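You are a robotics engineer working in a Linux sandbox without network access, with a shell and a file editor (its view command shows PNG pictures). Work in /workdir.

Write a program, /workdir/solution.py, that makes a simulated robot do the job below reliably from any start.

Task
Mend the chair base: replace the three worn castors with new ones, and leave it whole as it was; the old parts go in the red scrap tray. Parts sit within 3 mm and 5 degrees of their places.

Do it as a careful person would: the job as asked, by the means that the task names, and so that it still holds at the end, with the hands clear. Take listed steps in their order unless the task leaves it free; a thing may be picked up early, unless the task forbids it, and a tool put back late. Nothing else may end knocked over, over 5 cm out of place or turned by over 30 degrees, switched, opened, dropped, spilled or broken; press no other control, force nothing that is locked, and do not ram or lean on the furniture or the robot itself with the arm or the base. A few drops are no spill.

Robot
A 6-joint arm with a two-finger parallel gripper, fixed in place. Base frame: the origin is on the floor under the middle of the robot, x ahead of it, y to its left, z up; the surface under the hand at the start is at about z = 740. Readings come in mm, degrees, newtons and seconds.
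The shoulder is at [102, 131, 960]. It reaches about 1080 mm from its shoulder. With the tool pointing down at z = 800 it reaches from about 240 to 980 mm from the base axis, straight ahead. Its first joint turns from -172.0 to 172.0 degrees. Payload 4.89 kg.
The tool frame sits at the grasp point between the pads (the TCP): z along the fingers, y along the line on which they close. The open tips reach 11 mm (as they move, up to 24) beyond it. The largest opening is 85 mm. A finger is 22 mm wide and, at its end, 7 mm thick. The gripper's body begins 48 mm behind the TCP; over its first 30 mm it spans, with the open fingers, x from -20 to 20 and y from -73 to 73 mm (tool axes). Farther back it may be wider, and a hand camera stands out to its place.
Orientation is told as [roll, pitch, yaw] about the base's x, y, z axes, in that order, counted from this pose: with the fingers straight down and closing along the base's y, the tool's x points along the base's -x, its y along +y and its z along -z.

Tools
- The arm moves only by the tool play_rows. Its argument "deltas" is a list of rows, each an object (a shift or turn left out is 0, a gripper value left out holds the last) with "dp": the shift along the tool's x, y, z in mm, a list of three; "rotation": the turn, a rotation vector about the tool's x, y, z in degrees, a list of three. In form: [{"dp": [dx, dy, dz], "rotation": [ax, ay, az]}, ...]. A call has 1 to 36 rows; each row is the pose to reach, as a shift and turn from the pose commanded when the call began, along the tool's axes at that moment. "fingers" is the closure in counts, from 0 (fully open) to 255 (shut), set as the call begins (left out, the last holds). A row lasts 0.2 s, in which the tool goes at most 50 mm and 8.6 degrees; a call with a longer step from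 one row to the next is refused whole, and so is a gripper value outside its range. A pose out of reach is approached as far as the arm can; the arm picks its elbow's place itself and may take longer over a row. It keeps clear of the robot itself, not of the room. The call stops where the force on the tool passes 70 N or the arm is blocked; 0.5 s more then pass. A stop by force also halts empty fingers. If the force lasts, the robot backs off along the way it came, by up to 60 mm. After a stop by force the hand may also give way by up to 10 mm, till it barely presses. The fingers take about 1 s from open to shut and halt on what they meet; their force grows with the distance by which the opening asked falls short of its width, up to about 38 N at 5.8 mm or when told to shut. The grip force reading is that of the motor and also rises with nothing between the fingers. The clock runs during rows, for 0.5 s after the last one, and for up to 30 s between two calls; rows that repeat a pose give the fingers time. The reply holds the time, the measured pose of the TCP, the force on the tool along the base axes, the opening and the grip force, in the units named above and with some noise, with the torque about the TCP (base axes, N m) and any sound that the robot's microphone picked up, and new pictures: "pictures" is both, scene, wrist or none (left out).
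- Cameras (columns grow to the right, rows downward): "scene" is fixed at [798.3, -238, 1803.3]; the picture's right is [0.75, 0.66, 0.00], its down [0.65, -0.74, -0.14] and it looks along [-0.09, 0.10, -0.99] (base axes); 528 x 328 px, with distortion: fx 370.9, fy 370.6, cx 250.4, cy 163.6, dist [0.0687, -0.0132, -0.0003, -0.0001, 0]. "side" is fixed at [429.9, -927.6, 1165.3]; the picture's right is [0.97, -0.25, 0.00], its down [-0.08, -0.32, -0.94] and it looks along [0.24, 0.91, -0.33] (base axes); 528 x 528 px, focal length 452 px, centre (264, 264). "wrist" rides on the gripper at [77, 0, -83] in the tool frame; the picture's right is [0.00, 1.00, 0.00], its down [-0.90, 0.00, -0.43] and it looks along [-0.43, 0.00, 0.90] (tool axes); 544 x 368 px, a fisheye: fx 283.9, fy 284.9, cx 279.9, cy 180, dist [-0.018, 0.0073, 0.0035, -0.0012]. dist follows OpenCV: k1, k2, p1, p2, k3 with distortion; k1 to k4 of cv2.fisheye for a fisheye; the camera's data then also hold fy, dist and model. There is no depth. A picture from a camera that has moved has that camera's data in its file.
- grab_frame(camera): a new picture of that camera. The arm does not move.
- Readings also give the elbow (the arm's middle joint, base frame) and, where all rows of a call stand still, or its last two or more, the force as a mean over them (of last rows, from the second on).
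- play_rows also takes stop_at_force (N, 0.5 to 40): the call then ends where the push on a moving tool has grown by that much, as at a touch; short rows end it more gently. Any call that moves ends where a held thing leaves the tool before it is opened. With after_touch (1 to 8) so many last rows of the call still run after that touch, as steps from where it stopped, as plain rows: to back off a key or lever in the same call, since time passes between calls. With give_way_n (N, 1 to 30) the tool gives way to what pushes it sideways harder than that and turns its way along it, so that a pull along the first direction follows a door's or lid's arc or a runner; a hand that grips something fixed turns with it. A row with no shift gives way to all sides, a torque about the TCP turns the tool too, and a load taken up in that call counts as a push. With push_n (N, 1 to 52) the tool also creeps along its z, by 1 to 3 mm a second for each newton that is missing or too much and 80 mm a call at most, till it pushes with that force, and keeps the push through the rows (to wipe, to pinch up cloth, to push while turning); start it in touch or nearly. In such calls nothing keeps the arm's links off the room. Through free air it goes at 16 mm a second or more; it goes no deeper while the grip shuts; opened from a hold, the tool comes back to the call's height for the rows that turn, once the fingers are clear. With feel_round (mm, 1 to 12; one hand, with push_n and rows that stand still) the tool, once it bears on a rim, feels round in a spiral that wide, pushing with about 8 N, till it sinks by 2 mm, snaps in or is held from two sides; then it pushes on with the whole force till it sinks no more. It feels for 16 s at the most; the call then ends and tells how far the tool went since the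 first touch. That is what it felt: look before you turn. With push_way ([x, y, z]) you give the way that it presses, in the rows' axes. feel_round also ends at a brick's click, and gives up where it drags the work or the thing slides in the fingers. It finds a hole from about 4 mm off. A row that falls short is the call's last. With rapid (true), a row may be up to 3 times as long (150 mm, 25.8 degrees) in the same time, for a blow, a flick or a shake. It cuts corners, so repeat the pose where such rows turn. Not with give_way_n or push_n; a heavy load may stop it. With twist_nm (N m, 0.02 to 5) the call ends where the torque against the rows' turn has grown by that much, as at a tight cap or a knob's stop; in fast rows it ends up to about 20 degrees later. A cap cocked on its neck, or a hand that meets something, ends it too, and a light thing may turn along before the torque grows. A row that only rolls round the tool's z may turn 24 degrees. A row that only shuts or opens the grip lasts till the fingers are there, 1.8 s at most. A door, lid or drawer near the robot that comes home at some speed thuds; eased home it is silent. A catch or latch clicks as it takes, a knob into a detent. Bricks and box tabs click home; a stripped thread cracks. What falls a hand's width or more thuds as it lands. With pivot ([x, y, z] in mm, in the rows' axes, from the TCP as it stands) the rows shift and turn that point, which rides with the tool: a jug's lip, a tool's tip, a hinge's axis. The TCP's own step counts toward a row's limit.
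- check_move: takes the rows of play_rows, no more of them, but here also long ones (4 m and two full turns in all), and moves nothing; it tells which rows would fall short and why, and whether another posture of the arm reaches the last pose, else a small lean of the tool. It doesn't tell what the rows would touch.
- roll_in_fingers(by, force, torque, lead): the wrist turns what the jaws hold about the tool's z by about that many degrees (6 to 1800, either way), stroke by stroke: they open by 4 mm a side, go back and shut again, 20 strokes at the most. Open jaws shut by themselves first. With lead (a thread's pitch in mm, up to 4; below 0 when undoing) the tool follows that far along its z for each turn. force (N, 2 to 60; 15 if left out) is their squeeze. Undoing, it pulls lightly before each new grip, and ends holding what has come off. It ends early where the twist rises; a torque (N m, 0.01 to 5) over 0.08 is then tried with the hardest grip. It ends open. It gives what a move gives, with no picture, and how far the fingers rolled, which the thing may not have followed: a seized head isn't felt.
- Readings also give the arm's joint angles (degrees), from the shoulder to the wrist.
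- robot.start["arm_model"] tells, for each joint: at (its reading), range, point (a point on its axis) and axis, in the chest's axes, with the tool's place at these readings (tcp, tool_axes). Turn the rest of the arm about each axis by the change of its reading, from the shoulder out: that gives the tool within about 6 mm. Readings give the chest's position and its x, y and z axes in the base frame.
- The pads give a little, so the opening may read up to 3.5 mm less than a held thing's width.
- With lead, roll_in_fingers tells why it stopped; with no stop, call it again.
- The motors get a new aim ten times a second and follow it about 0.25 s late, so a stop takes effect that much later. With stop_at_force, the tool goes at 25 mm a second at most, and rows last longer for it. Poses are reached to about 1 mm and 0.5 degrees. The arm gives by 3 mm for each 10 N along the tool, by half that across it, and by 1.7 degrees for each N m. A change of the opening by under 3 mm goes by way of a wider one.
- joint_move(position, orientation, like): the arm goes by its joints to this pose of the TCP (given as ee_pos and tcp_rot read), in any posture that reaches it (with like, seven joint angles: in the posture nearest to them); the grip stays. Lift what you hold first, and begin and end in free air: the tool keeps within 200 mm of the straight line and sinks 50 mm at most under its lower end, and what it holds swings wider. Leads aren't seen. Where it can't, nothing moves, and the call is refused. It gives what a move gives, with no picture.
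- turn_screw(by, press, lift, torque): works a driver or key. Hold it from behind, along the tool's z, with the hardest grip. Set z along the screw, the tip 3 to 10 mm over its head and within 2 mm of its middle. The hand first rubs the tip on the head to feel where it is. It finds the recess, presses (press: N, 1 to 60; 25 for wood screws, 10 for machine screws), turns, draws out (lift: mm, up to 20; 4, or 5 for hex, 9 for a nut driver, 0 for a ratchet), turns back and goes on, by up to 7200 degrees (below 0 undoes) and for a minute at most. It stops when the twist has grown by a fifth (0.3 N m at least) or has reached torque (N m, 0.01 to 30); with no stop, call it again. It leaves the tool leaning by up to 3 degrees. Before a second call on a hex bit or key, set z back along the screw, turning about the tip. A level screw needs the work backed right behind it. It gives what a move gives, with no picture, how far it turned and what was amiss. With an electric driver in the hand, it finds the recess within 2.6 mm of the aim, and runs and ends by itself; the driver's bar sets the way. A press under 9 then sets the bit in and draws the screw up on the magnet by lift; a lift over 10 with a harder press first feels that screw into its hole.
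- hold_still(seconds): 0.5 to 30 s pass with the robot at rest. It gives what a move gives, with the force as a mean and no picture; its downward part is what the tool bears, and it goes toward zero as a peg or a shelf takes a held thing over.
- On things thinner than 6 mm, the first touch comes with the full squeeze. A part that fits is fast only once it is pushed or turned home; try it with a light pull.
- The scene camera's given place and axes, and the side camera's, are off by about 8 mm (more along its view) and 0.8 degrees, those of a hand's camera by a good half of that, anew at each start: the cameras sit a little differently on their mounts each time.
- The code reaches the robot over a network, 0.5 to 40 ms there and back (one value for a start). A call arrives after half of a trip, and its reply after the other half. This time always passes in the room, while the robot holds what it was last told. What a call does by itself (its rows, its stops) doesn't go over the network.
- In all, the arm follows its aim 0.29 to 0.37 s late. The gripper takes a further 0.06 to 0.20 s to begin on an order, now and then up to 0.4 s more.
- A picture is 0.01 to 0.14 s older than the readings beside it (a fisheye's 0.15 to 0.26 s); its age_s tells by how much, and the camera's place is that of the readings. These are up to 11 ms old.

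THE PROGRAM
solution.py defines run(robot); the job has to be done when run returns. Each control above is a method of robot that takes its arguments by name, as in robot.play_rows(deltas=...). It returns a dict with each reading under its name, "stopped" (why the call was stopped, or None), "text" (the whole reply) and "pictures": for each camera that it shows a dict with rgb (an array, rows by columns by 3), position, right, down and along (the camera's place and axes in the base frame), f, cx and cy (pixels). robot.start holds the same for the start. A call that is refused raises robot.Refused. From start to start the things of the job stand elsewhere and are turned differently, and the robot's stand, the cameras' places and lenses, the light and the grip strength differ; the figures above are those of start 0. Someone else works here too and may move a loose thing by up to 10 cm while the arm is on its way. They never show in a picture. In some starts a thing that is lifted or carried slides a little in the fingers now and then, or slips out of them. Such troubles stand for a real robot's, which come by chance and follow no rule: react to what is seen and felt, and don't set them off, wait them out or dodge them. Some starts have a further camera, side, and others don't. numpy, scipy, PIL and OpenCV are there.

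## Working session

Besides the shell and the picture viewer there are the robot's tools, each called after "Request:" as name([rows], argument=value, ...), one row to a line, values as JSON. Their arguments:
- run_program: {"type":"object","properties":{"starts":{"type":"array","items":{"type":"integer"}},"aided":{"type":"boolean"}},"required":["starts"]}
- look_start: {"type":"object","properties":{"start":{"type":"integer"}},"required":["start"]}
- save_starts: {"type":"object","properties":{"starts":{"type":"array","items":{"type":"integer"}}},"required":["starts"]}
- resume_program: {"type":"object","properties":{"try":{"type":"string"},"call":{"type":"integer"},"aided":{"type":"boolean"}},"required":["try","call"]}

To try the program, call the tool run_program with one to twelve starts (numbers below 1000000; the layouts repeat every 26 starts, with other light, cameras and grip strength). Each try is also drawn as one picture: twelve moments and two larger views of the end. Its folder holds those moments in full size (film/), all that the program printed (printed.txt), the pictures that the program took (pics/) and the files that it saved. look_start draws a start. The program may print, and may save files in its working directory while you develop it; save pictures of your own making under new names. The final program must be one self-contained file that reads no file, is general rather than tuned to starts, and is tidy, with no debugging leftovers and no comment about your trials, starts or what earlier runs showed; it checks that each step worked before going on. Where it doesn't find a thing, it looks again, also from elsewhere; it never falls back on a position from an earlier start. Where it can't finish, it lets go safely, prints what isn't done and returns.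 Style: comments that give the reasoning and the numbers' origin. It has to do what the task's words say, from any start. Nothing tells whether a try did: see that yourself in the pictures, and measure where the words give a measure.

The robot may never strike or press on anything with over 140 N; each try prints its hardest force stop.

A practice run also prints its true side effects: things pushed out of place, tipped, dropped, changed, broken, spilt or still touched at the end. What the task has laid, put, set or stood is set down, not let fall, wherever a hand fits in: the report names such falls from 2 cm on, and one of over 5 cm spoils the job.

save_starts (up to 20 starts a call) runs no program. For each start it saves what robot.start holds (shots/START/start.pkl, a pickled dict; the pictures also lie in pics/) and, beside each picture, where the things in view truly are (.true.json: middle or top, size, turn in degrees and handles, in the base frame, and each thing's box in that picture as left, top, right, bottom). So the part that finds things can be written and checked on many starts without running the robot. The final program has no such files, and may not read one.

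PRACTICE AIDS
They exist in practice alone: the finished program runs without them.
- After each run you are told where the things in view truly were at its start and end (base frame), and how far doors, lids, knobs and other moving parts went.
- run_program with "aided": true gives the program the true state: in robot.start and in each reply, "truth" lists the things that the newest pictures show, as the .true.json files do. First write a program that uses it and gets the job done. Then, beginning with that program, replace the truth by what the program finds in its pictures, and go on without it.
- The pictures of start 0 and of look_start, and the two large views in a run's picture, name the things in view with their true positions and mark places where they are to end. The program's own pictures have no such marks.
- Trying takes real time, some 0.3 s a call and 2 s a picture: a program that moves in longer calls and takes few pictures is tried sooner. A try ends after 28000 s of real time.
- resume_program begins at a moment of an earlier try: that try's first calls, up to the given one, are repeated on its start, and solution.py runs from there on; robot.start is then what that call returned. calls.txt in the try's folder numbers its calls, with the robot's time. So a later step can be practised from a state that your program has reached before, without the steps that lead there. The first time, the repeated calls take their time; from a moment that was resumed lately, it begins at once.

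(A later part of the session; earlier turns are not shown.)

```bash
cd /workdir && cat src/s4_find*
```

```text
# ---------------------------------------------------------------- finding things

def plane(middle, half, step, height):
    """A square grid of points at a height; rows run along y."""
    offsets = np.arange(-half, half + 0.1, step)
    x, y = np.meshgrid(middle[0] + offsets, middle[1] + offsets)
    return np.stack([x, y, np.full_like(x, height)], -1)


def best_matches(evidence, grid, step, size, stencil, angles, count=1):
    """The poses at which stencil(x, y), turned by one of the angles, best matches a map of evidence."""
    local = plane((0, 0), step * np.ceil(size / step), step, 0)
    scores = []
    for angle in angles:
        q = local @ turn(angle * Z)
        kernel = stencil(q[..., 0], q[..., 1]).astype(np.float32)
        kernel = np.maximum(kernel, 0) / kernel[kernel > 0].sum() - np.minimum(kernel, 0) / kernel[kernel < 0].sum()
        scores.append(cv2.filter2D(evidence.astype(np.float32), -1, kernel, borderType=cv2.BORDER_REPLICATE))
    scores = np.array(scores)
    found = []
    for _ in range(count):
        k, row, column = np.unravel_index(scores.argmax(), scores.shape)
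        found.append((scores[k, row, column], pose(grid[row, column], turn(angles[k] * Z))))
        scores[:, np.linalg.norm(grid - grid[row, column], axis=-1) < 100] = -1
    return found


def find_star(view, middle, half, table, count=1):
    """Likely poses of the chair base: five dark legs with brighter ground beside them."""
    def legs(x, y):
        radius = np.hypot(x, y)
        aside = abs(radius * np.sin(np.radians((np.degrees(np.arctan2(y, x)) + 36) % 72 - 36)))
        return ((aside < 12) * 1.0 - ((aside > 30) & (aside < 50))) * ((radius > 70) & (radius < 215))

    grid = plane(middle, half, 6, table + 80)
    dark = 1 - np.clip(view.sample(view.bright, view.pixels(grid)) / view.level, 0.3, 0.9)
    dark[~view.sees(grid)] = 0.3
    return [(score, shifted(T, -80 * Z)) for score, T in
            best_matches(dark, grid, 6, 215, legs, np.arange(0, 72, 3), count)]


def is_red(rgb):
    return (rgb[..., 1] < 0.5 * rgb[..., 0]) & (rgb[..., 0] > 0.2)


def is_wood(rgb):
    red, green, blue = np.moveaxis(rgb, -1, 0)
    return (red > 0.6) & (green > 0.58 * red) & (green < 0.87 * red) & (blue < 0.68 * red)


def is_bare(rgb):
    """Table, in the light or in a soft shadow."""
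    return (rgb.min(-1) > 0.82 * rgb.max(-1)) & (rgb.max(-1) > 0.5)


def table_colour(view, base):
    """The table's colour in this picture, read between the legs; it takes out the colour cast."""
    ring = apply(base.pose, [r * heading(a) for r in range(110, 330, 20) for a in range(0, 360, 8)])
    rgb = view.sample(view.rgb, view.pixels(ring[view.sees(ring, base.solids())]))
    rgb = rgb[(rgb.min(1) > 0.62 * rgb.max(1)) & (rgb.max(1) > 0.6 * view.level)]
    return np.median(rgb, 0) if len(rgb) > 20 else view.white


def colour_map(views, grid, test, hiding):
    """For each grid point: the share of the views in which it passes the test, and how many saw it."""
    passed, seen = np.zeros(grid.shape[:-1]), np.zeros(grid.shape[:-1])
    for view in views:
        ok = view.sees(grid, hiding)
        passed += ok & test(view.sample(view.rgb, view.pixels(grid)) / view.white)
        seen += ok
    return passed / np.maximum(seen, 1), seen


def find_top(views, hub, hiding):
    """The space over the table: the rectangle round the hub at whose sides the bare ends most sharply."""
    grid = plane(hub, 720, 6, hub[2])
    share, seen = colour_map(views, grid, is_bare, hiding)
    # Tray and rack tell nothing about the rim.
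    seen[colour_map(views, grid, lambda rgb: is_red(rgb) | is_wood(rgb), hiding)[0] > 0] = 0
    radii = np.arange(LEG_LENGTH, 620, 3)
    bands = box(radii, np.arange(-240, 241, 12), [0]).reshape(len(radii), -1, 3)
    sides = []
    for angle in range(360):
        column, row = np.moveaxis(np.round((bands @ turn(-angle * Z))[..., :2] / 6).astype(int) + 120, -1, 0)
        bare = (share[row, column] > 0.9).sum(1) / np.maximum((seen[row, column] > 0).sum(1), 1)
        # A side that meets a grey wall shows no rim; it is put at the end of the search.
        rim = np.argmax(np.append(bare[3:-3] < 0.25, True)) + 2
        sides.append((radii[rim], bare[rim - 2] - bare[rim + 2]))
    rims, drops = np.reshape(np.transpose(sides), (2, 4, 90))
    angle = drops.sum(0).argmax()
    ahead, left, behind, right = rims[:, angle]
    return Solid(box([-behind, ahead], [-right, left], [-900, 900])).at(pose(hub, turn(angle * Z)))


def find_block(views, grid, top, hiding, test, size, shape, bulk):
    """The tray or the rack, by its colour and size; None if nothing fits. The grid lies on the table."""
    def slab(x, y):
        beyond = np.maximum(abs(x) - size[0], abs(y) - size[1])
        return (beyond < 0) * 1.0 - ((beyond > 8) & (beyond < 30))

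    share = colour_map(views, grid + size[2] * Z, test, hiding)[0] * (top.distance(grid) < 40)
    tries = [(0, None)]
    for score, T in best_matches(share ** 2, grid, 6, size[0] + 45, slab, np.arange(0, 180, 4), 2):
        # The match may be a centimetre off, and a fit may then catch on the rim's inner edge.
        for start in (0 * X, 9 * Y, -9 * Y, 9 * X, -9 * X):
            if score > 0.25 and best_of(tries)[0] < 0.7:
                body = Body(T @ pose(start), shape, bulk)
                fit([body], views, hiding, (8, 6, 4, 3, 2), ON_TABLE)
                tries.append((support(body, views, hiding, 2)[0], body))
    share, body = best_of(tries)
    return body if share > 0.4 else None


def darkness(view, points, solids):
    """1 where the picture is black as a new castor, -1 where clearly not, 0 where it cannot tell.

    Lit black plastic has up to 60 % of the table's brightness, as a shadow has, but it is bluer.
    """
    flat = points.reshape(-1, 3)
    rgb = view.sample(view.rgb, view.pixels(flat)) / view.white
    dark = np.clip((0.55 - rgb.max(1) - 6 * np.clip(rgb[:, 0] - rgb[:, 2], -0.02, 0.1)) / 0.15, -1, 1)
    ok = view.sees(flat, [s for s in solids if s.tone in (Solid.PALE, Solid.WARM)])
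    ok[ok] = np.isinf(first_hit([s for s in solids if s.tone in (Solid.DARK, None)], view.eye,
                                unit(flat[ok] - view.eye)))
    return (dark * ok).reshape(points.shape[:-1]), ok.reshape(points.shape[:-1])


def greyness(view, points, solids):
    """As darkness, for a worn castor: it is all that is neither smooth like the table, nor red, nor wood."""
    flat = points.reshape(-1, 3)
    uv = view.pixels(flat)
    rgb = view.sample(view.rgb, uv) / view.white
    grey = np.where(is_red(rgb) | is_wood(rgb), -1, 2 * view.sample(view.roughness, uv) - 0.5)
    ok = view.sees(flat, solids)
    # The outlines of other things behind it are rough too, but red does not count anyway.
    ok[ok] = np.isinf(first_hit([s for s in solids if s.tone != Solid.WARM], view.eye, unit(flat[ok] - view.eye)))
    return (grey * ok).reshape(points.shape[:-1]), ok.reshape(points.shape[:-1])


def spots(shape, views, grid, top, solids):
    """Places, likeliest first, that look like such a castor from all sides without a known reason."""
    grids = np.array([grid + height * Z for height in (28, 56)])     # a castor's middle on table and rack
    disc = cv2.getStructuringElement(cv2.MORPH_ELLIPSE, (9, 9)).astype(np.float32)
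    votes = np.zeros(grids.shape[:-1])
    over = top.distance(grid) < 40
    for view in views:
        for k, level in enumerate(grids):
            value, known = np.zeros((2,) + over.shape)
            value[over], known[over] = (darkness if shape is NEW_SHAPE else greyness)(view, level[over], solids)
            if shape is WORN_SHAPE:
                # The floor is rough as well, so only what is seen against the table counts.
                behind = view.eye + (level - view.eye) * (view.eye[2] - grid[0, 0, 2]) / (view.eye[2] - level[0, 0, 2])
                value *= cv2.erode(known * (top.distance(behind) < -5), np.ones((3, 3)))
            share = cv2.filter2D(value, -1, disc / disc.sum())
            votes[k] += np.minimum(share, 2 * share)
    votes *= top.distance(grid) < 10
    while votes.max() > 0.45:
        spot = grids[np.unravel_index(votes.argmax(), votes.shape)]
        votes[np.linalg.norm((grids - spot)[..., :2], axis=-1) < 42] = 0
        yield spot


def lying(tilt, yaw, lean=0.0):
    """The axes of a castor rolled by tilt from stem-down; with no lean its axle is level."""
    return turn(yaw * Z) @ turn(lean * X) @ turn(-tilt * Y)


@functools.lru_cache(maxsize=None)
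def attitudes():
    """Attitudes to try, finely those in which a castor rests, and its origin's height in each."""
    rests = [(tilt, 0) for tilt in (12, *RESTS, 95, 175)] + [(40, 16), (40, -16), (0, 90), (0, -90)]
    turns = [lying(tilt, yaw, lean) for tilt, lean in rests for yaw in range(0, 360, 10)]
    turns += [lying(tilt, yaw, lean) for lean in (-60, -30, 0, 30, 60)
              for yaw in range(0, 360, 30) for tilt in range(0, 360, 30)]
    turns = np.array(turns)
    return turns, 1 - (CASTOR_SKIN @ turns[:, 2].T).min(0)


CELL, SHADOW, SLIDE = 2.0, 48, 18   # mm a cell; cells across a castor's shadow; cells it is slid each way


def patch(view, middle, size):
    """The points of a square of cells through middle that faces the camera, and its axes."""
    ahead = unit(middle - view.eye)
    first = unit(np.cross(ahead, X if abs(ahead[0]) < 0.8 else Y))
    axes = np.column_stack([first, np.cross(ahead, first), ahead])
    offsets = (np.arange(size) - size // 2) * CELL
    return middle + offsets[None, :, None] * axes[:, 0] + offsets[:, None, None] * axes[:, 1], axes


def shadows(view, middle, axes, turns, parts=BLACK_PARTS):
    """Parts of a castor (its black ones if left out), at middle in each attitude, drawn on such a square."""
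    masks = np.zeros((len(turns), SHADOW, SHADOW), np.uint8)
    far = np.linalg.norm(middle - view.eye)
    for solid in parts:
        q = solid.corners @ (axes.T @ turns).transpose(0, 2, 1)
        # OpenCV fills half a cell beyond the corners that it is given.
        flat = q[..., :2] * far / (far + q[..., 2:]) / CELL
        flat -= 0.5 * unit(flat - flat.mean(1, keepdims=True))
        for mask, corners in zip(masks, (16 * (flat + SHADOW // 2)).astype(np.int32)):
            cv2.fillConvexPoly(mask, cv2.convexHull(corners), 255, cv2.LINE_AA, 4)
    return masks.astype(np.float32) / 255


def blackness(T, views, solids):
    """How black the pictures are where a castor at T would be, from -1 (not at all) to 1."""
    gained = possible = 0
    for view in views:
        points, axes = patch(view, T[:3, 3], SHADOW)
        (dark, known), mask = darkness(view, points, solids), shadows(view, T[:3, 3], axes, T[None, :3, :3])[0]
        gained += (dark * mask).sum()
        possible += (known * mask).sum()
    return gained / max(possible, 150)


def grain(image, full):
    """Which way edges run, whichever side is brighter: the doubled angle's cosine and sine, faded below full."""
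    down, across = np.gradient(image, axis=(-2, -1))
    return np.array([across ** 2 - down ** 2, 2 * across * down]) / (across ** 2 + down ** 2 + full ** 2)


def clues(shape, view, spot, turns, solids):
    """Pairs of a map round the spot and a stencil for each attitude, whose product is high at the true pose."""
    points, axes = patch(view, spot, SHADOW + 2 * SLIDE)
    value, known = (darkness if shape is NEW_SHAPE else greyness)(view, points, solids)
    known = cv2.erode(known.astype(np.uint8), np.ones((3, 3)))
    bright, blue = np.moveaxis(view.sample(view.channels, view.pixels(points)) / view.level, -1, 0)
    if shape is WORN_SHAPE:
        masks = shadows(view, spot, axes, turns, shape)
        return axes, [(0.1 * value, masks), *zip(known * grain(blue, 0.02), grain(masks, 0.3))]
    # Black gets brighter outwards, and the flow across an outline is the sum of the divergence within.
    slope = np.array(np.gradient(bright))
    slope *= known / np.hypot(np.hypot(*slope), 0.08)
    flow = np.gradient(slope[0], axis=0) + np.gradient(slope[1], axis=1)
    return axes, [(value + 15 * flow, shadows(view, spot, axes, turns))]


def guesses(shape, spot, views, solids, table, count):
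    """Castor poses near a spot that fit the pictures best; no two of them alike."""
    turns, heights = attitudes()
    steps = np.arange(-22, 23, 2.0)
    # It lies on the table, or higher up where the rack or the tray bears it.
    moves = box(steps, steps, (0, 5, 11, 19, 28))
    rise = table + heights - spot[2]
    total = np.zeros((len(turns), len(moves)), np.float32)
    for view in views:
        axes, pairs = clues(shape, view, spot, turns, solids)
        scores = sum(stencils.reshape(len(turns), -1) @ np.lib.stride_tricks.sliding_window_view(
            clue.astype(np.float32), (SHADOW, SHADOW)).reshape(-1, SHADOW ** 2).T for clue, stencils in pairs)
        column, row = (np.clip(np.round((moves @ axes[:, k] + rise[:, None] * axes[2, k]) / CELL).astype(np.int32),
                               -SLIDE, SLIDE) + SLIDE for k in (0, 1))
        total += np.take_along_axis(scores, row * (2 * SLIDE + 1) + column, 1)
    found = []
    for k in np.argsort(-total.max(1)):
        T = pose(spot + moves[total[k].argmax()] + rise[k] * Z, turns[k])
        if all(apart(T, other)[1] > 30 for other in found):
            found.append(T)
            if len(found) == count:
                break
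    return found


def yellowness(castor, views, solids):
    """How yellow the pictures are on a worn castor's thread and stem, which tell its ends apart; 0 to 1."""
    marks = apply(castor.pose, np.concatenate([lathe([(25, -3.5), (25, 3.5)], axis=1, sides=12, arc=(25, 170)),
                                               lathe([(5.6, -40), (5.6, -47), (5.6, -54)], about=(STEM_X, 0, 0), sides=6)]))
    rgb = np.concatenate([v.sample(v.rgb, v.pixels(marks[v.sees(marks, solids + castor.solids())])) / v.white
                          for v in views])
    return ((rgb[:, 2] < 0.85 * rgb[:, 1]) & ~is_red(rgb)).sum() / max(len(rgb), 8)


def merit(castor, views, solids, table):
    """How well the pictures bear a castor out, from 0 to 1; a right pose gets 0.7 or more."""
    black = blackness(castor.pose, views, solids)
    colour = np.clip(0.7 + 1.5 * (-black if castor.worn else black), 0, 1)
    if castor.worn:
        colour *= 0.8 + 0.3 * yellowness(castor, views, solids)
    else:
        # In the tray about half of the ground round it is red, and shade takes a fifth off a black outline.
        ring = castor.place + lathe([(45, 0)], sides=12)
        colour *= 1 + 0.5 * np.mean([is_red(v.sample(v.rgb, v.pixels(ring)) / v.white) for v in views])
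    sunk = max(table - 3 - apply(castor.pose, CASTOR_SKIN)[:, 2].min(), 0)
    return support(castor, views, solids)[0] * colour * np.exp(-sunk / 5)


def in_line(solids, views, spot):
    """The solids that lie near a sight line to the spot."""
    return [s for s in solids if any(
        np.linalg.norm(np.cross(s.middle - v.eye, unit(spot - v.eye))) < s.radius + 120 for v in views)]


def fitted(shape, T, views, solids, table):
    """The merit of a castor fitted from T on, and that castor."""
    castor = Body(T, shape, CASTOR_BULK)
    fit([castor], views, solids, (5, 4, 3, 2, 2))
    return merit(castor, views, solids, table), castor


def find_castor(shape, spot, views, solids, table, known=None):
    """The castor that best explains the pictures near a spot, with its merit. A known pose has a head start."""
    solids = in_line(solids, views, spot)
    found = []
    if known is not None:
        worth, castor = fitted(shape, known, views, solids, table)
        found.append((worth + 0.05 * (worth > 0.55), castor))
    if not found or found[0][0] < 0.8:
        found += [fitted(shape, T, views, solids, table) for T in guesses(shape, spot, views, solids, table, 8)]
        # A fit may have stuck halfway or have the stem on the wrong side, so the best one is begun once more.
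        T = best_of(found)[1].pose
        found += [fitted(shape, start, views, solids, table) for start in (T, twin(T))]
    return best_of(found)


def twin(T):
    """Wheels and hood look the same after this half turn; only web, neck and stem change sides."""
    return T @ pose(axes=turn(180 * Z))


def stem_merit(castor, views, solids):
    """What speaks for the side that these are on. Stray edges bear out up to 45 % of any outline."""
    share, count = support(Body(castor.pose, castor.shape[:3]), views, solids + castor.solids()[3:], 1.5)
    return 0.006 * (share - 0.45) * count


def either_way(castor, views, solids, table):
    """The likelier of a castor and its twin, and its lead in merit."""
    solids = in_line(solids, views, castor.place)
    both = [fitted(castor.shape, T, views, solids, table) for T in (castor.pose, twin(castor.pose))]
    both = [(worth + stem_merit(seen, views, solids), seen) for worth, seen in both]
    return abs(both[0][0] - both[1][0]), best_of(both)[1]


def find_seated(place, views, others, rises=(0,)):
    """The castor, black or grey, whose stem stands at place (at its axle's height); None if there is none."""
    # Whichever way it faces, it covers the stem's axis. Black has under 0.45 of the table's brightness, grey over 0.7.
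    points = place + box(*[(-7, 0, 7)] * 3)
    shades = np.concatenate([(v.sample(v.rgb, v.pixels(points[v.sees(points, others)])) / v.white).max(1) for v in views])
    shape = NEW_SHAPE if np.mean(shades < 0.56) > 0.5 else WORN_SHAPE
    tries = [Body(pose(place + rise * Z, turn(yaw * Z)) @ pose(-STEM_X * X), shape, CASTOR_BULK)
             for rise in rises for yaw in range(0, 360, 15)]
    near = [s for s in others if np.linalg.norm(s.middle - place) < s.radius + 120]
    castor = max(tries, key=lambda c: support(c, views, near, 2.5)[0])
    fit([castor], views, others, (4, 3, 2), UPRIGHT)
    return castor if support(castor, views, others)[0] > 0.45 else None


def find_held(shape, was, view, tool, others):
    """How well the picture shows a held castor that was taken to be at a pose, and where it is.

    Between the pads it can only slide and swivel. All such moves are scored by how steeply the
    picture changes across the outline, and the best few are fitted; small moves are preferred.
    """
    axes = tool[:3, :3]
    slides = box(np.arange(-16, 16.1, 1), (-0.8, 0, 0.8), np.arange(-16, 16.1, 1.6)) @ axes.T
    soft = cv2.GaussianBlur(view.channels, (0, 0), 1.0) / view.level
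    slopes = np.dstack(np.gradient(soft, axis=(1, 0)))
    tries = []
    for swivel in range(-28, 29, 4):
        T = nudged(was, np.r_[0, 0, 0, swivel * axes[:, 1]])
        p, normal, tone = outline(view, placed(shape, T), others, 5.0)
        if len(p) > 20:
            slope = view.sample(slopes, view.pixels(p + slides[:, None]))
            across = slope[..., :2] * normal[:, :1] + slope[..., 2:] * normal[:, 1:]
            across = np.where(tone == Solid.DARK, across[..., 0], abs(across[..., 1]))
            score = (np.tanh(across / 0.04) - 0.15).sum(1)
            tries.append((score.max(), shifted(T, slides[score.argmax()])))
    found = []
    for T in [was] + [T for _, T in sorted(tries, key=lambda pair: -pair[0])[:6]]:
        castor = Body(T, shape)
        fit([castor], [view], others, (3, 2, 2), IN_HAND, axes=axes)
        found.append((support(castor, [view], others)[0] - np.dot(apart(castor.pose, was), (0.004, 0.007)), castor))
    return best_of(found)
```

```bash
cd /workdir && cat src/s5_scene*
```

```text
# ---------------------------------------------------------------- the work place

def leaning(tools):
    """The cost of each tool pose's lean from straight down. Beyond 73 degrees the wrist nears the table."""
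    lean = np.degrees(np.arccos(np.clip(-tools[:, 2, 2], -1, 1)))
    return np.where(lean < 73, 0.5 * (lean / 55) ** 2, np.inf)


class Scene:
    """What is known of the table and the things on it, and the moves that look at them."""

    def __init__(self, arm):
        self.arm = arm
        self.stand = placed(STAND, pose(arm.kinematics.base))
        self.base = self.tray = self.rack = None
        self.castors = []       # all castors but the one in the hand
        self.taken = None       # the castor last taken; it is in the hand while arm.held is set
        self.seats = []         # the pose of each socket's castor as it was found
        self.worn_count = 0
        self.top = None         # the space over the table
        self.bare = None        # open places on the table
        self.mishaps = []       # tool poses at which something went wrong
        self.chance = np.random.default_rng(0)

    @property
    def table(self):
        return TABLE if self.base is None else self.base.place[2]

    def seat_of(self, castor):
        """The seat whose socket the castor's stem stands in, or None."""
        tip, upright = apply(castor.pose, STEM_TIP), castor.pose[2, 2] > 0.7
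        return next((s for s in self.seats if upright and np.linalg.norm(apply(s, STEM_TIP) - tip) < STEM_DEPTH), None)

    def sits_well(self, castor):
        """Within the task's 3 mm and 5 degrees of its seat, less what a measurement may be off."""
        seat = self.seat_of(castor)
        return seat is not None and bool(np.less(apart(castor.pose, seat), (2.5, 4)).all())

    def in_tray(self, place):
        """Whether a castor with its axle at this place lies in the tray, and not on its rim."""
        return bool((abs(apply(inverse(self.tray.pose), place)) < TRAY + (-15, -15, 20)).all())

    def missing(self, shape):
        """How many such castors are not accounted for."""
        known = self.castors + [self.taken] * (self.arm.held is not None)
        return (len(self.seats) if shape is NEW_SHAPE else self.worn_count) - sum(c.shape is shape for c in known)

    def bodies(self, skip=None):
        return [b for b in (self.base, self.tray, self.rack, *self.castors) if b is not None and b is not skip]

    def solids(self, skip=None):
        """What hides things. The tray is open, so its walls stand in for its outline."""
        walls = [Solid(s.corners, Solid.WARM, s.faces) for s in self.tray.obstacles()] if self.tray else []
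        return self.stand + [s for b in self.bodies(skip) for s in (walls if b is self.tray else b.solids())]

    def obstacles(self, skip=None):
        return self.stand[:2] + [s for b in self.bodies(skip) for s in b.obstacles()]

    def room(self, poses):
        return self.arm.room(poses, self.arm.width, self.obstacles(), self.table, self.arm.held)

    def strain(self, tools):
        """A cost for each tool pose: for leaning, for nearness to a joint's limit or a mishap, and for straying.

        The room is known to be free only over the table, so the wrist is best kept within 560 mm of
        the hub. A cost of 1 is about what a second grasp is worth.
        """
        _, spare, links = self.arm.kinematics.solve(tools)
        wrist = links[:, :5]
        stray = (np.linalg.norm(wrist[..., :2] - self.base.place[:2], axis=2) + wrist[..., 3]).max(1)
        cost = leaning(tools) + np.maximum(12 - spare, 0) / 15 + np.maximum(stray - 560, 0) / 15
        for T in self.mishaps:
            near = np.linalg.norm(tools[:, :3, 3] - T[:3, 3], axis=1) < 25
            cost += 0.7 * near * (tools[:, :3, 2] @ T[:3, 2] > 0.93) * (abs(tools[:, :3, 1] @ T[:3, 1]) > 0.93)
        return np.where(spare > 4, cost, np.inf)

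    @contextlib.contextmanager
    def blaming(self, tool):
        """Counts a move that fails against a tool pose, so that another one is chosen in the end."""
        try:
            yield
        except Trouble as trouble:
            if not isinstance(trouble, Slip):
                self.mishaps.append(tool)
            raise

    def effort(self, tools):
        """Roughly the seconds that it takes to get to each of the poses."""
        q = self.arm.kinematics.solve(np.concatenate([[self.arm.aim], tools]))[0]
        distance = np.linalg.norm(tools[:, :3, 3] - self.arm.aim[:3, 3], axis=1)
        return np.maximum(abs(q[1:] - q[0]).max(1) / 40, distance / 200)

    def route(self, start, goal, width, held=None, skip=None, clearances=(18, 11)):
        """A way from start to goal, or None: the stations in the open, from the first to the last.

        An end that lies close to something is joined to the open by a straight line.
        """
        room = functools.partial(self.arm.room, width=width, solids=self.obstacles(skip), table=self.table, held=held)
        if room([goal])[0] < 0:
            return None

        def exits(T, slack=0):
            gap = room([T])[0]
            if gap > 20:
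                return [T]
            found = []
            for way in [Z, -T[:3, 2], unit(Z - T[:3, 2]), *unit(Z + self.chance.normal(0, 1, (4 * slack, 3)))]:
                line = [shifted(T, far * way) for far in range(8, 161, 8)]
                gaps = room(line)
                gaps = gaps[np.minimum.accumulate(gaps) > min(gap - 1.5, 4) - slack]
                if len(gaps):
                    end = np.minimum(gaps, 21).argmax()
                    found.append((min(gaps[end], 21) + gaps[:end + 1].min() / 10, line[end]))
            if T is self.arm.aim and slack < 8 and all(score < 12 for score, _ in found):
                # The arm has to get out of wherever it is, if need be by feel past what seems too close.
                return exits(T, slack + 2)
            return [T for _, T in sorted(found, key=lambda pair: -pair[0])] + [T]

        def free(way, clear):
            path = self.arm.kinematics.path(way)
            # Loose things may have been moved, so away from its ends the way stays above them all.
            floor = np.min([T[2, 3] - 1 + 0.5 * np.linalg.norm(path[:, :2, 3] - T[:2, 3], axis=1)
                            for T in (way[0], way[-1])], axis=0)
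            return (path[:, 2, 3] >= np.minimum(floor, self.table + 118)).all() and room(path).min() > clear

        def over(a, b):
            low, high = sorted((a[2, 3], b[2, 3]))
            yield [a, b]
            for height in sorted([high, *(h for h in self.table + np.arange(120, 400, 30) if h > low + 10)]):
                yield [a] + [shifted(T, max(height - T[2, 3], 0) * Z) for T in (a, b)] + [b]

        def inwards(ends, clear):
            hub = self.base.place if self.base else goal[:3, 3]
            inward = unit((self.arm.kinematics.base - hub) * (1, 1, 0))
            middle = pose(hub * (1, 1, 0) + 60 * inward + (self.table + 260) * Z,
                          turn(bearing(-inward) * Z) @ Arm.DOWN)
            steps = self.chance.uniform((-70, -70, 0, -15, -15, 0), (70, 70, 110, 15, 15, 0), (40, 6))
            ways = ([T, nudged(T, step), middle] for step in [np.zeros(6), *steps] for T in ends)
            return next((way for way in ways if free(way, clear)), None)

        starts, goals = exits(start), exits(goal)
        for clear in clearances:
            firsts, lasts = ([T for T, gap in zip(ends, room(ends)) if gap > clear] for ends in (starts, goals))
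            for a, b in itertools.product(firsts[:2], lasts[:2]):
                for way in over(a, b):
                    if free(way, clear):
                        return way
            # At the end of its reach the arm cannot rise, so there the way leads in over the base first.
            there = lasts and inwards(firsts, clear)
            back = there and inwards(lasts, clear)
            if back:
                return there + back[1::-1]
        return None

    def travel(self, *goals):
        """Goes to the first of the goals to which there is a free way.

        It feels its way where things are near, and from 90 mm over the table down, where a thing
        that someone has moved could be.
        """
        arm = self.arm
        for goal in goals:
            way = self.route(arm.aim, goal, arm.width, arm.held, clearances=(18, 11, 6))
            if way is None:
                continue
            path = arm.kinematics.path(way)
            last = max(np.flatnonzero(lowest(path, arm.balls(arm.width, arm.held)) > self.table + 90), default=0)
            with self.blaming(goal):
                if way[0] is not arm.aim:
                    arm.go(way[:1], speed=25, guard=10)
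                if last > 0:
                    arm.go(path[1:last + 1], speed=200 if arm.held is None else 140)
                if last < len(path) - 1 or way[-1] is not goal:
                    arm.go([*path[last + 1:], goal], speed=25, guard=10)
            return
        raise Trouble('there is no free way')

    # ------------------------------------------------------------ looking

    def view(self, of_held=False):
        view = self.arm.view(of_held=of_held)
        view.white = table_colour(view, self.base)
        return view

    def viewpoints(self, target, distance):
        """Tool poses, clear of everything, from which the hand camera faces the target."""
        ways = [Z] + [np.cos(np.radians(e)) * heading(a) + np.sin(np.radians(e)) * Z
                      for e, step in ((75, 45), (60, 30), (47, 20), (35, 20)) for a in range(0, 360, step)]
        cameras = []
        for way in ways:
            for angle in range(0, 360, 30):
                right = unit(np.cross(-way, np.cross(heading(angle), -way)))
                # The target sits 8 degrees above the picture's middle, away from the fingers.
                axes = np.column_stack([right, np.cross(-way, right), -way]) @ turn(-8 * X)
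                cameras.append(pose(target + distance * way, axes))
        cameras = np.array(cameras)
        tools = cameras @ inverse(self.arm.camera)
        ok = (tools[:, 2, 2] < -0.6) & (tools[:, 2, 3] > self.table + 112) & (self.strain(tools) < 0.9)
        if ok.any():
            ok[ok] = self.room(tools[ok]) > 24
        return tools[ok], cameras[ok]

    def look_from(self, tools, merits):
        """A picture from the best of the poses that can be got to."""
        self.travel(*tools[np.argsort(-merits)[:8]])
        return self.view()

    def look_round(self, target, count, distance=230, skip=None, views=()):
        """More pictures of the target, from well-spread directions in which little hides it."""
        views = list(views)
        tools, cameras = (np.concatenate(part) for part in
                          zip(*(self.viewpoints(target, distance + more) for more in (0, 70))))
        if len(tools) == 0:
            return self.look_round(target, count, distance + 140, skip, views) if distance < 450 else views
        eyes, each = np.unique(cameras[:, :3, 3].round(), axis=0, return_inverse=True)
        solids = self.solids(skip)
        dark = [s for s in solids if s.tone in (Solid.DARK, None)]
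        points = target + np.concatenate([box(*[(-22, 0, 22)] * 3), lathe([(42, 0)], sides=8)])
        shown = []
        for eye in eyes:
            rays, far = unit(points - eye), np.linalg.norm(points - eye, axis=1)
            free, on_dark = first_hit(solids, eye, rays) > far - 15, np.isfinite(first_hit(dark, eye, rays))
            shown.append(np.mean(free * (1 - 0.7 * on_dark)) * (distance / far.mean()) ** 0.5)
        ways = unit(cameras[:, :3, 3] - target)
        for _ in range(count):
            nearest = np.max([ways @ unit(v.eye - target) for v in views] or [0 * ways[:, 0]], axis=0)
            spread = np.minimum(np.degrees(np.arccos(np.clip(nearest, -1, 1))) / 50, 1)
            views.append(self.look_from(tools, np.array(shown)[each.ravel()] * spread - 0.04 * self.effort(tools)))
        return views

    def overview(self, turned=0.0):
        """A picture from above each gap between the legs, or above each leg if turned by 36.

        The hand faces outwards for each, which shows the table's rim and the camera's mounting error.
        """
        views = []
        far_side = bearing(self.base.place)
        for angle in far_side + np.sort((bearing(self.base.pose[:3, 0]) + 36 + turned - far_side + 72 * np.arange(5)) % 360):
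            out = heading(angle)
            target = self.base.place + 210 * out
            tools, cameras = self.viewpoints(target, 400)
            if len(tools):
                steep = unit(cameras[:, :3, 3] - target) @ unit(Z + 0.2 * out)
                views.append(self.look_from(tools, 4 * steep - cameras[:, :3, 1] @ out - 0.03 * self.effort(tools)))
        return views

    def find_base(self):
        """Finds the chair base in the fixed camera, and makes sure of it from above."""
        for aside in (0, 1, -1):
            if aside:
                # The arm may have hidden it.
                self.base = None
                self.travel(pose(480 * heading(55 * aside) + (TABLE + 380) * Z, turn(55 * aside * Z) @ Arm.DOWN))
            for _, T in find_star(self.arm.view('scene'), (0, 0), 1200, TABLE, 2):
                self.base = Body(T, BASE_SHAPE)
                tools, cameras = self.viewpoints(T[:3, 3], 460)
                if len(tools) == 0:
                    continue
                view = self.look_from(tools, -3 * cameras[:, 2, 2] - 0.03 * self.effort(tools))
                self.base.pose = find_star(view, T[:3, 3], 330, TABLE)[0][1]
                fit([self.base], [view], [], (8, 5, 3), ON_TABLE)
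                share, count = support(self.base, [view], [], 2.5)
                if share > 0.45 and count > 150:
                    return view
        raise Trouble('the chair base was not found')

    def find_all_seated(self, views):
        places = apply(self.base.pose, [LEG_LENGTH * heading(72 * k) + SEATED * Z for k in range(5)])
        return [c for c in (find_seated(place, views, self.base.solids()) for place in places) if c is not None]

    def survey(self):
        """Measures the base and the hand camera's mount together, and notes how each castor sits."""
        views = [self.find_base()] + self.overview()
        for turned in (36, 18, None):
            fit([self.base], views, [], (6, 4, 3, 2), UPRIGHT, True)
            self.castors = self.find_all_seated(views)
            if len(self.castors) == 5 and sum(c.worn for c in self.castors) == 3:
                break
            if turned is None:
                raise Trouble('three worn and two good castors were not made out on the base')
            views += self.overview(turned)
        # From above, height cannot be told from the camera's offset; slanting close views settle it.
        nearest = min(self.castors, key=lambda c: np.linalg.norm(c.place[:2]))
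        views += self.look_round(nearest.place - 20 * Z, 3, 220, nearest)
        fit([self.base] + self.castors, views, [], (4, 3, 2, 2), UPRIGHT, True)
        for castor in self.castors:
            # The socket's place is known better from the whole base than from one castor.
            angle = bearing(apply(inverse(self.base.pose), apply(castor.pose, STEM_TIP)))
            socket = apply(self.base.pose, LEG_LENGTH * heading(72 * round(angle / 72)) + SEATED * Z)
            self.seats.append(pose(socket, castor.pose[:3, :3]) @ pose(-STEM_X * X))
        self.worn_count = sum(c.worn for c in self.castors)
        self.top = find_top(views, self.base.place, self.solids())
        return views

    def take_stock(self):
        """Finds everything anew. Where something is missing, it looks from above the legs as well."""
        views = self.overview() if self.seats else self.survey()
        self.check_seats(views)
        grid = plane(self.base.place, 660, 6, self.table)
        for again in (False, True):
            if again:
                views += self.overview(36)
            self.tray = self.rack = None
            self.tray, self.rack = [find_block(views, grid, self.top, self.solids(), *looks) for looks in (
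                (is_red, TRAY, TRAY_SHAPE, TRAY_BULK), (is_wood, RACK, RACK_SHAPE, None))]
            self.find_loose(views, grid)
            if self.tray and self.rack and self.missing(NEW_SHAPE) <= 0 and self.missing(WORN_SHAPE) <= 0:
                break
        if self.tray is None:
            raise Trouble('the tray was not found')
        grid = grid[::4, ::4]
        share, seen = colour_map(views, grid, is_bare, self.solids())
        self.bare = grid[(share > 0.6) & (seen > 1) & (self.top.distance(grid) < -70)
                         & (np.linalg.norm(grid - self.base.place, axis=-1) < 440)]

    def check_seats(self, views):
        """Finds what each socket holds; it takes a closer look at whatever is not as expected."""
        for seat in self.seats:
            place = apply(seat, STEM_X * X)
            known = next((c for c in self.castors if self.seat_of(c) is seat), None)
            seen = find_seated(place, views, self.base.solids())
            if (known or seen) and not (known and seen and seen.worn == known.worn and self.sits_well(seen)):
                seen = find_seated(place, views + self.look_round(place, 3, skip=known), self.base.solids(), (0, 7, 14))
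            self.castors = [c for c in self.castors + [seen] if c is not known and c is not None]

    def seeing(self, views, place):
        return [view for view in views if view.sees(place[None], self.base.solids())[0]]

    def find_loose(self, views, grid):
        """Finds the loose castors: where they were, where the pictures suggest one, and where one was lost."""
        lost = []
        for castor in [c for c in self.castors if self.seat_of(c) is None]:
            solids = in_line(self.solids(castor), views, castor.place)
            worth, seen = fitted(castor.shape, castor.pose, views, solids, self.table)
            if worth > 0.65:
                castor.pose = seen.pose
            else:
                self.castors.remove(castor)
                lost.append(castor)
        for shape in (NEW_SHAPE, WORN_SHAPE):
            tried = []
            while self.missing(shape) > 0 and len(tried) < 8:
                places = itertools.chain(itertools.islice(spots(shape, views, grid, self.top, self.solids()), 6),
                                         (c.place for c in lost if c.shape is shape))
                done = tried + [c.place for c in self.castors]
                spot = next((p for p in places if cdist([p], done).min(initial=np.inf) > 32), None)
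                if spot is None:
                    break
                tried.append(spot)
                near = self.seeing(views, spot)
                worth, castor = find_castor(shape, spot, near, self.solids(), self.table) if len(near) > 2 else (0, None)
                if worth < 0.7:
                    worth, castor = find_castor(shape, spot, near + self.look_round(spot, 3), self.solids(), self.table)
                if worth > 0.55 and cdist([castor.place], [c.place for c in self.castors]).min(initial=np.inf) > 35:
                    self.castors.append(castor)

    def measure(self, castor):
        """Measures a loose castor from close by, and returns the pictures."""
        views = self.look_round(castor.place, 2, skip=castor)
        for enough, sure in ((0.7, 0.07), (0.65, 0.05), (0.55, 0)):
            worth, seen = find_castor(castor.shape, castor.place, views, self.solids(castor), self.table, castor.pose)
            if worth < 0.3:
                break
            lead, seen = either_way(seen, views, self.solids(castor), self.table)
            if worth > 0.55:
                castor.pose = seen.pose
            if worth > enough and lead >= sure:
                return views
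            if sure:
                # A further picture is best spent on the neck, with the castor's own body counted as hiding it.
                views = self.look_round(apply(castor.pose, -30 * Z), 1, views=views)
        raise Trouble('a castor is not where it was expected')

    def confirm(self, castor, views):
        """A last look before the hand closes in on a loose castor, since it may have been moved."""
        view, was = self.view(), castor.pose
        solids = in_line(self.solids(castor), [view], castor.place)
        # From this near, 2.5 pixels are about 1.3 mm.
        share, count = support(castor, [view], solids, 2.5)
        fit([castor], views + [view], self.solids(castor), (3, 2))
        if (share < 0.42 and count > 30) or not np.less(apart(castor.pose, was), (4, 7)).all():
            raise Trouble('a castor is no longer where it was')

    def confirm_tray(self):
        """The same for the tray: its outline is there, and it is red within."""
        view = self.view()
        others = [s for b in self.bodies(self.tray) for s in b.solids()]
        within = apply(self.tray.pose, box(np.arange(-130, 131, 10), np.arange(-55, 56, 10), [TRAY[2]]))
        within = within[view.sees(within)]
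        within = within[np.isinf(first_hit(others, view.eye, unit(within - view.eye)))]
        red = is_red(view.sample(view.rgb, view.pixels(within)) / view.white)
        share, count = support(self.tray, [view], others, 3)
        if (share < 0.55 and count > 40) or (~red).sum() > 0.3 * len(red) + 5:
            raise Trouble('the tray is no longer where it was')

    def measure_held(self):
        """Finds how the castor sits between the fingers, where it may have slid or been taken for its twin."""
        view, tool = self.view(of_held=True), self.arm.pose
        was = tool @ self.arm.held
        others = in_line(self.solids(), [view], was[:3, 3])
        found = []
        for shape, T, doubt in ([(WORN_SHAPE, was, 0)] if self.taken.worn else
                                [(NEAR_SHAPE, was, 0), (NEAR_SHAPE, twin(was), 0.04)]):
            share, seen = find_held(shape, T, view, tool, others)
            found.append((share + stem_merit(seen, [view], others) - doubt, seen.pose))
        self.taken.pose = best_of(found)[1]
        self.arm.held = inverse(tool) @ self.taken.pose
```

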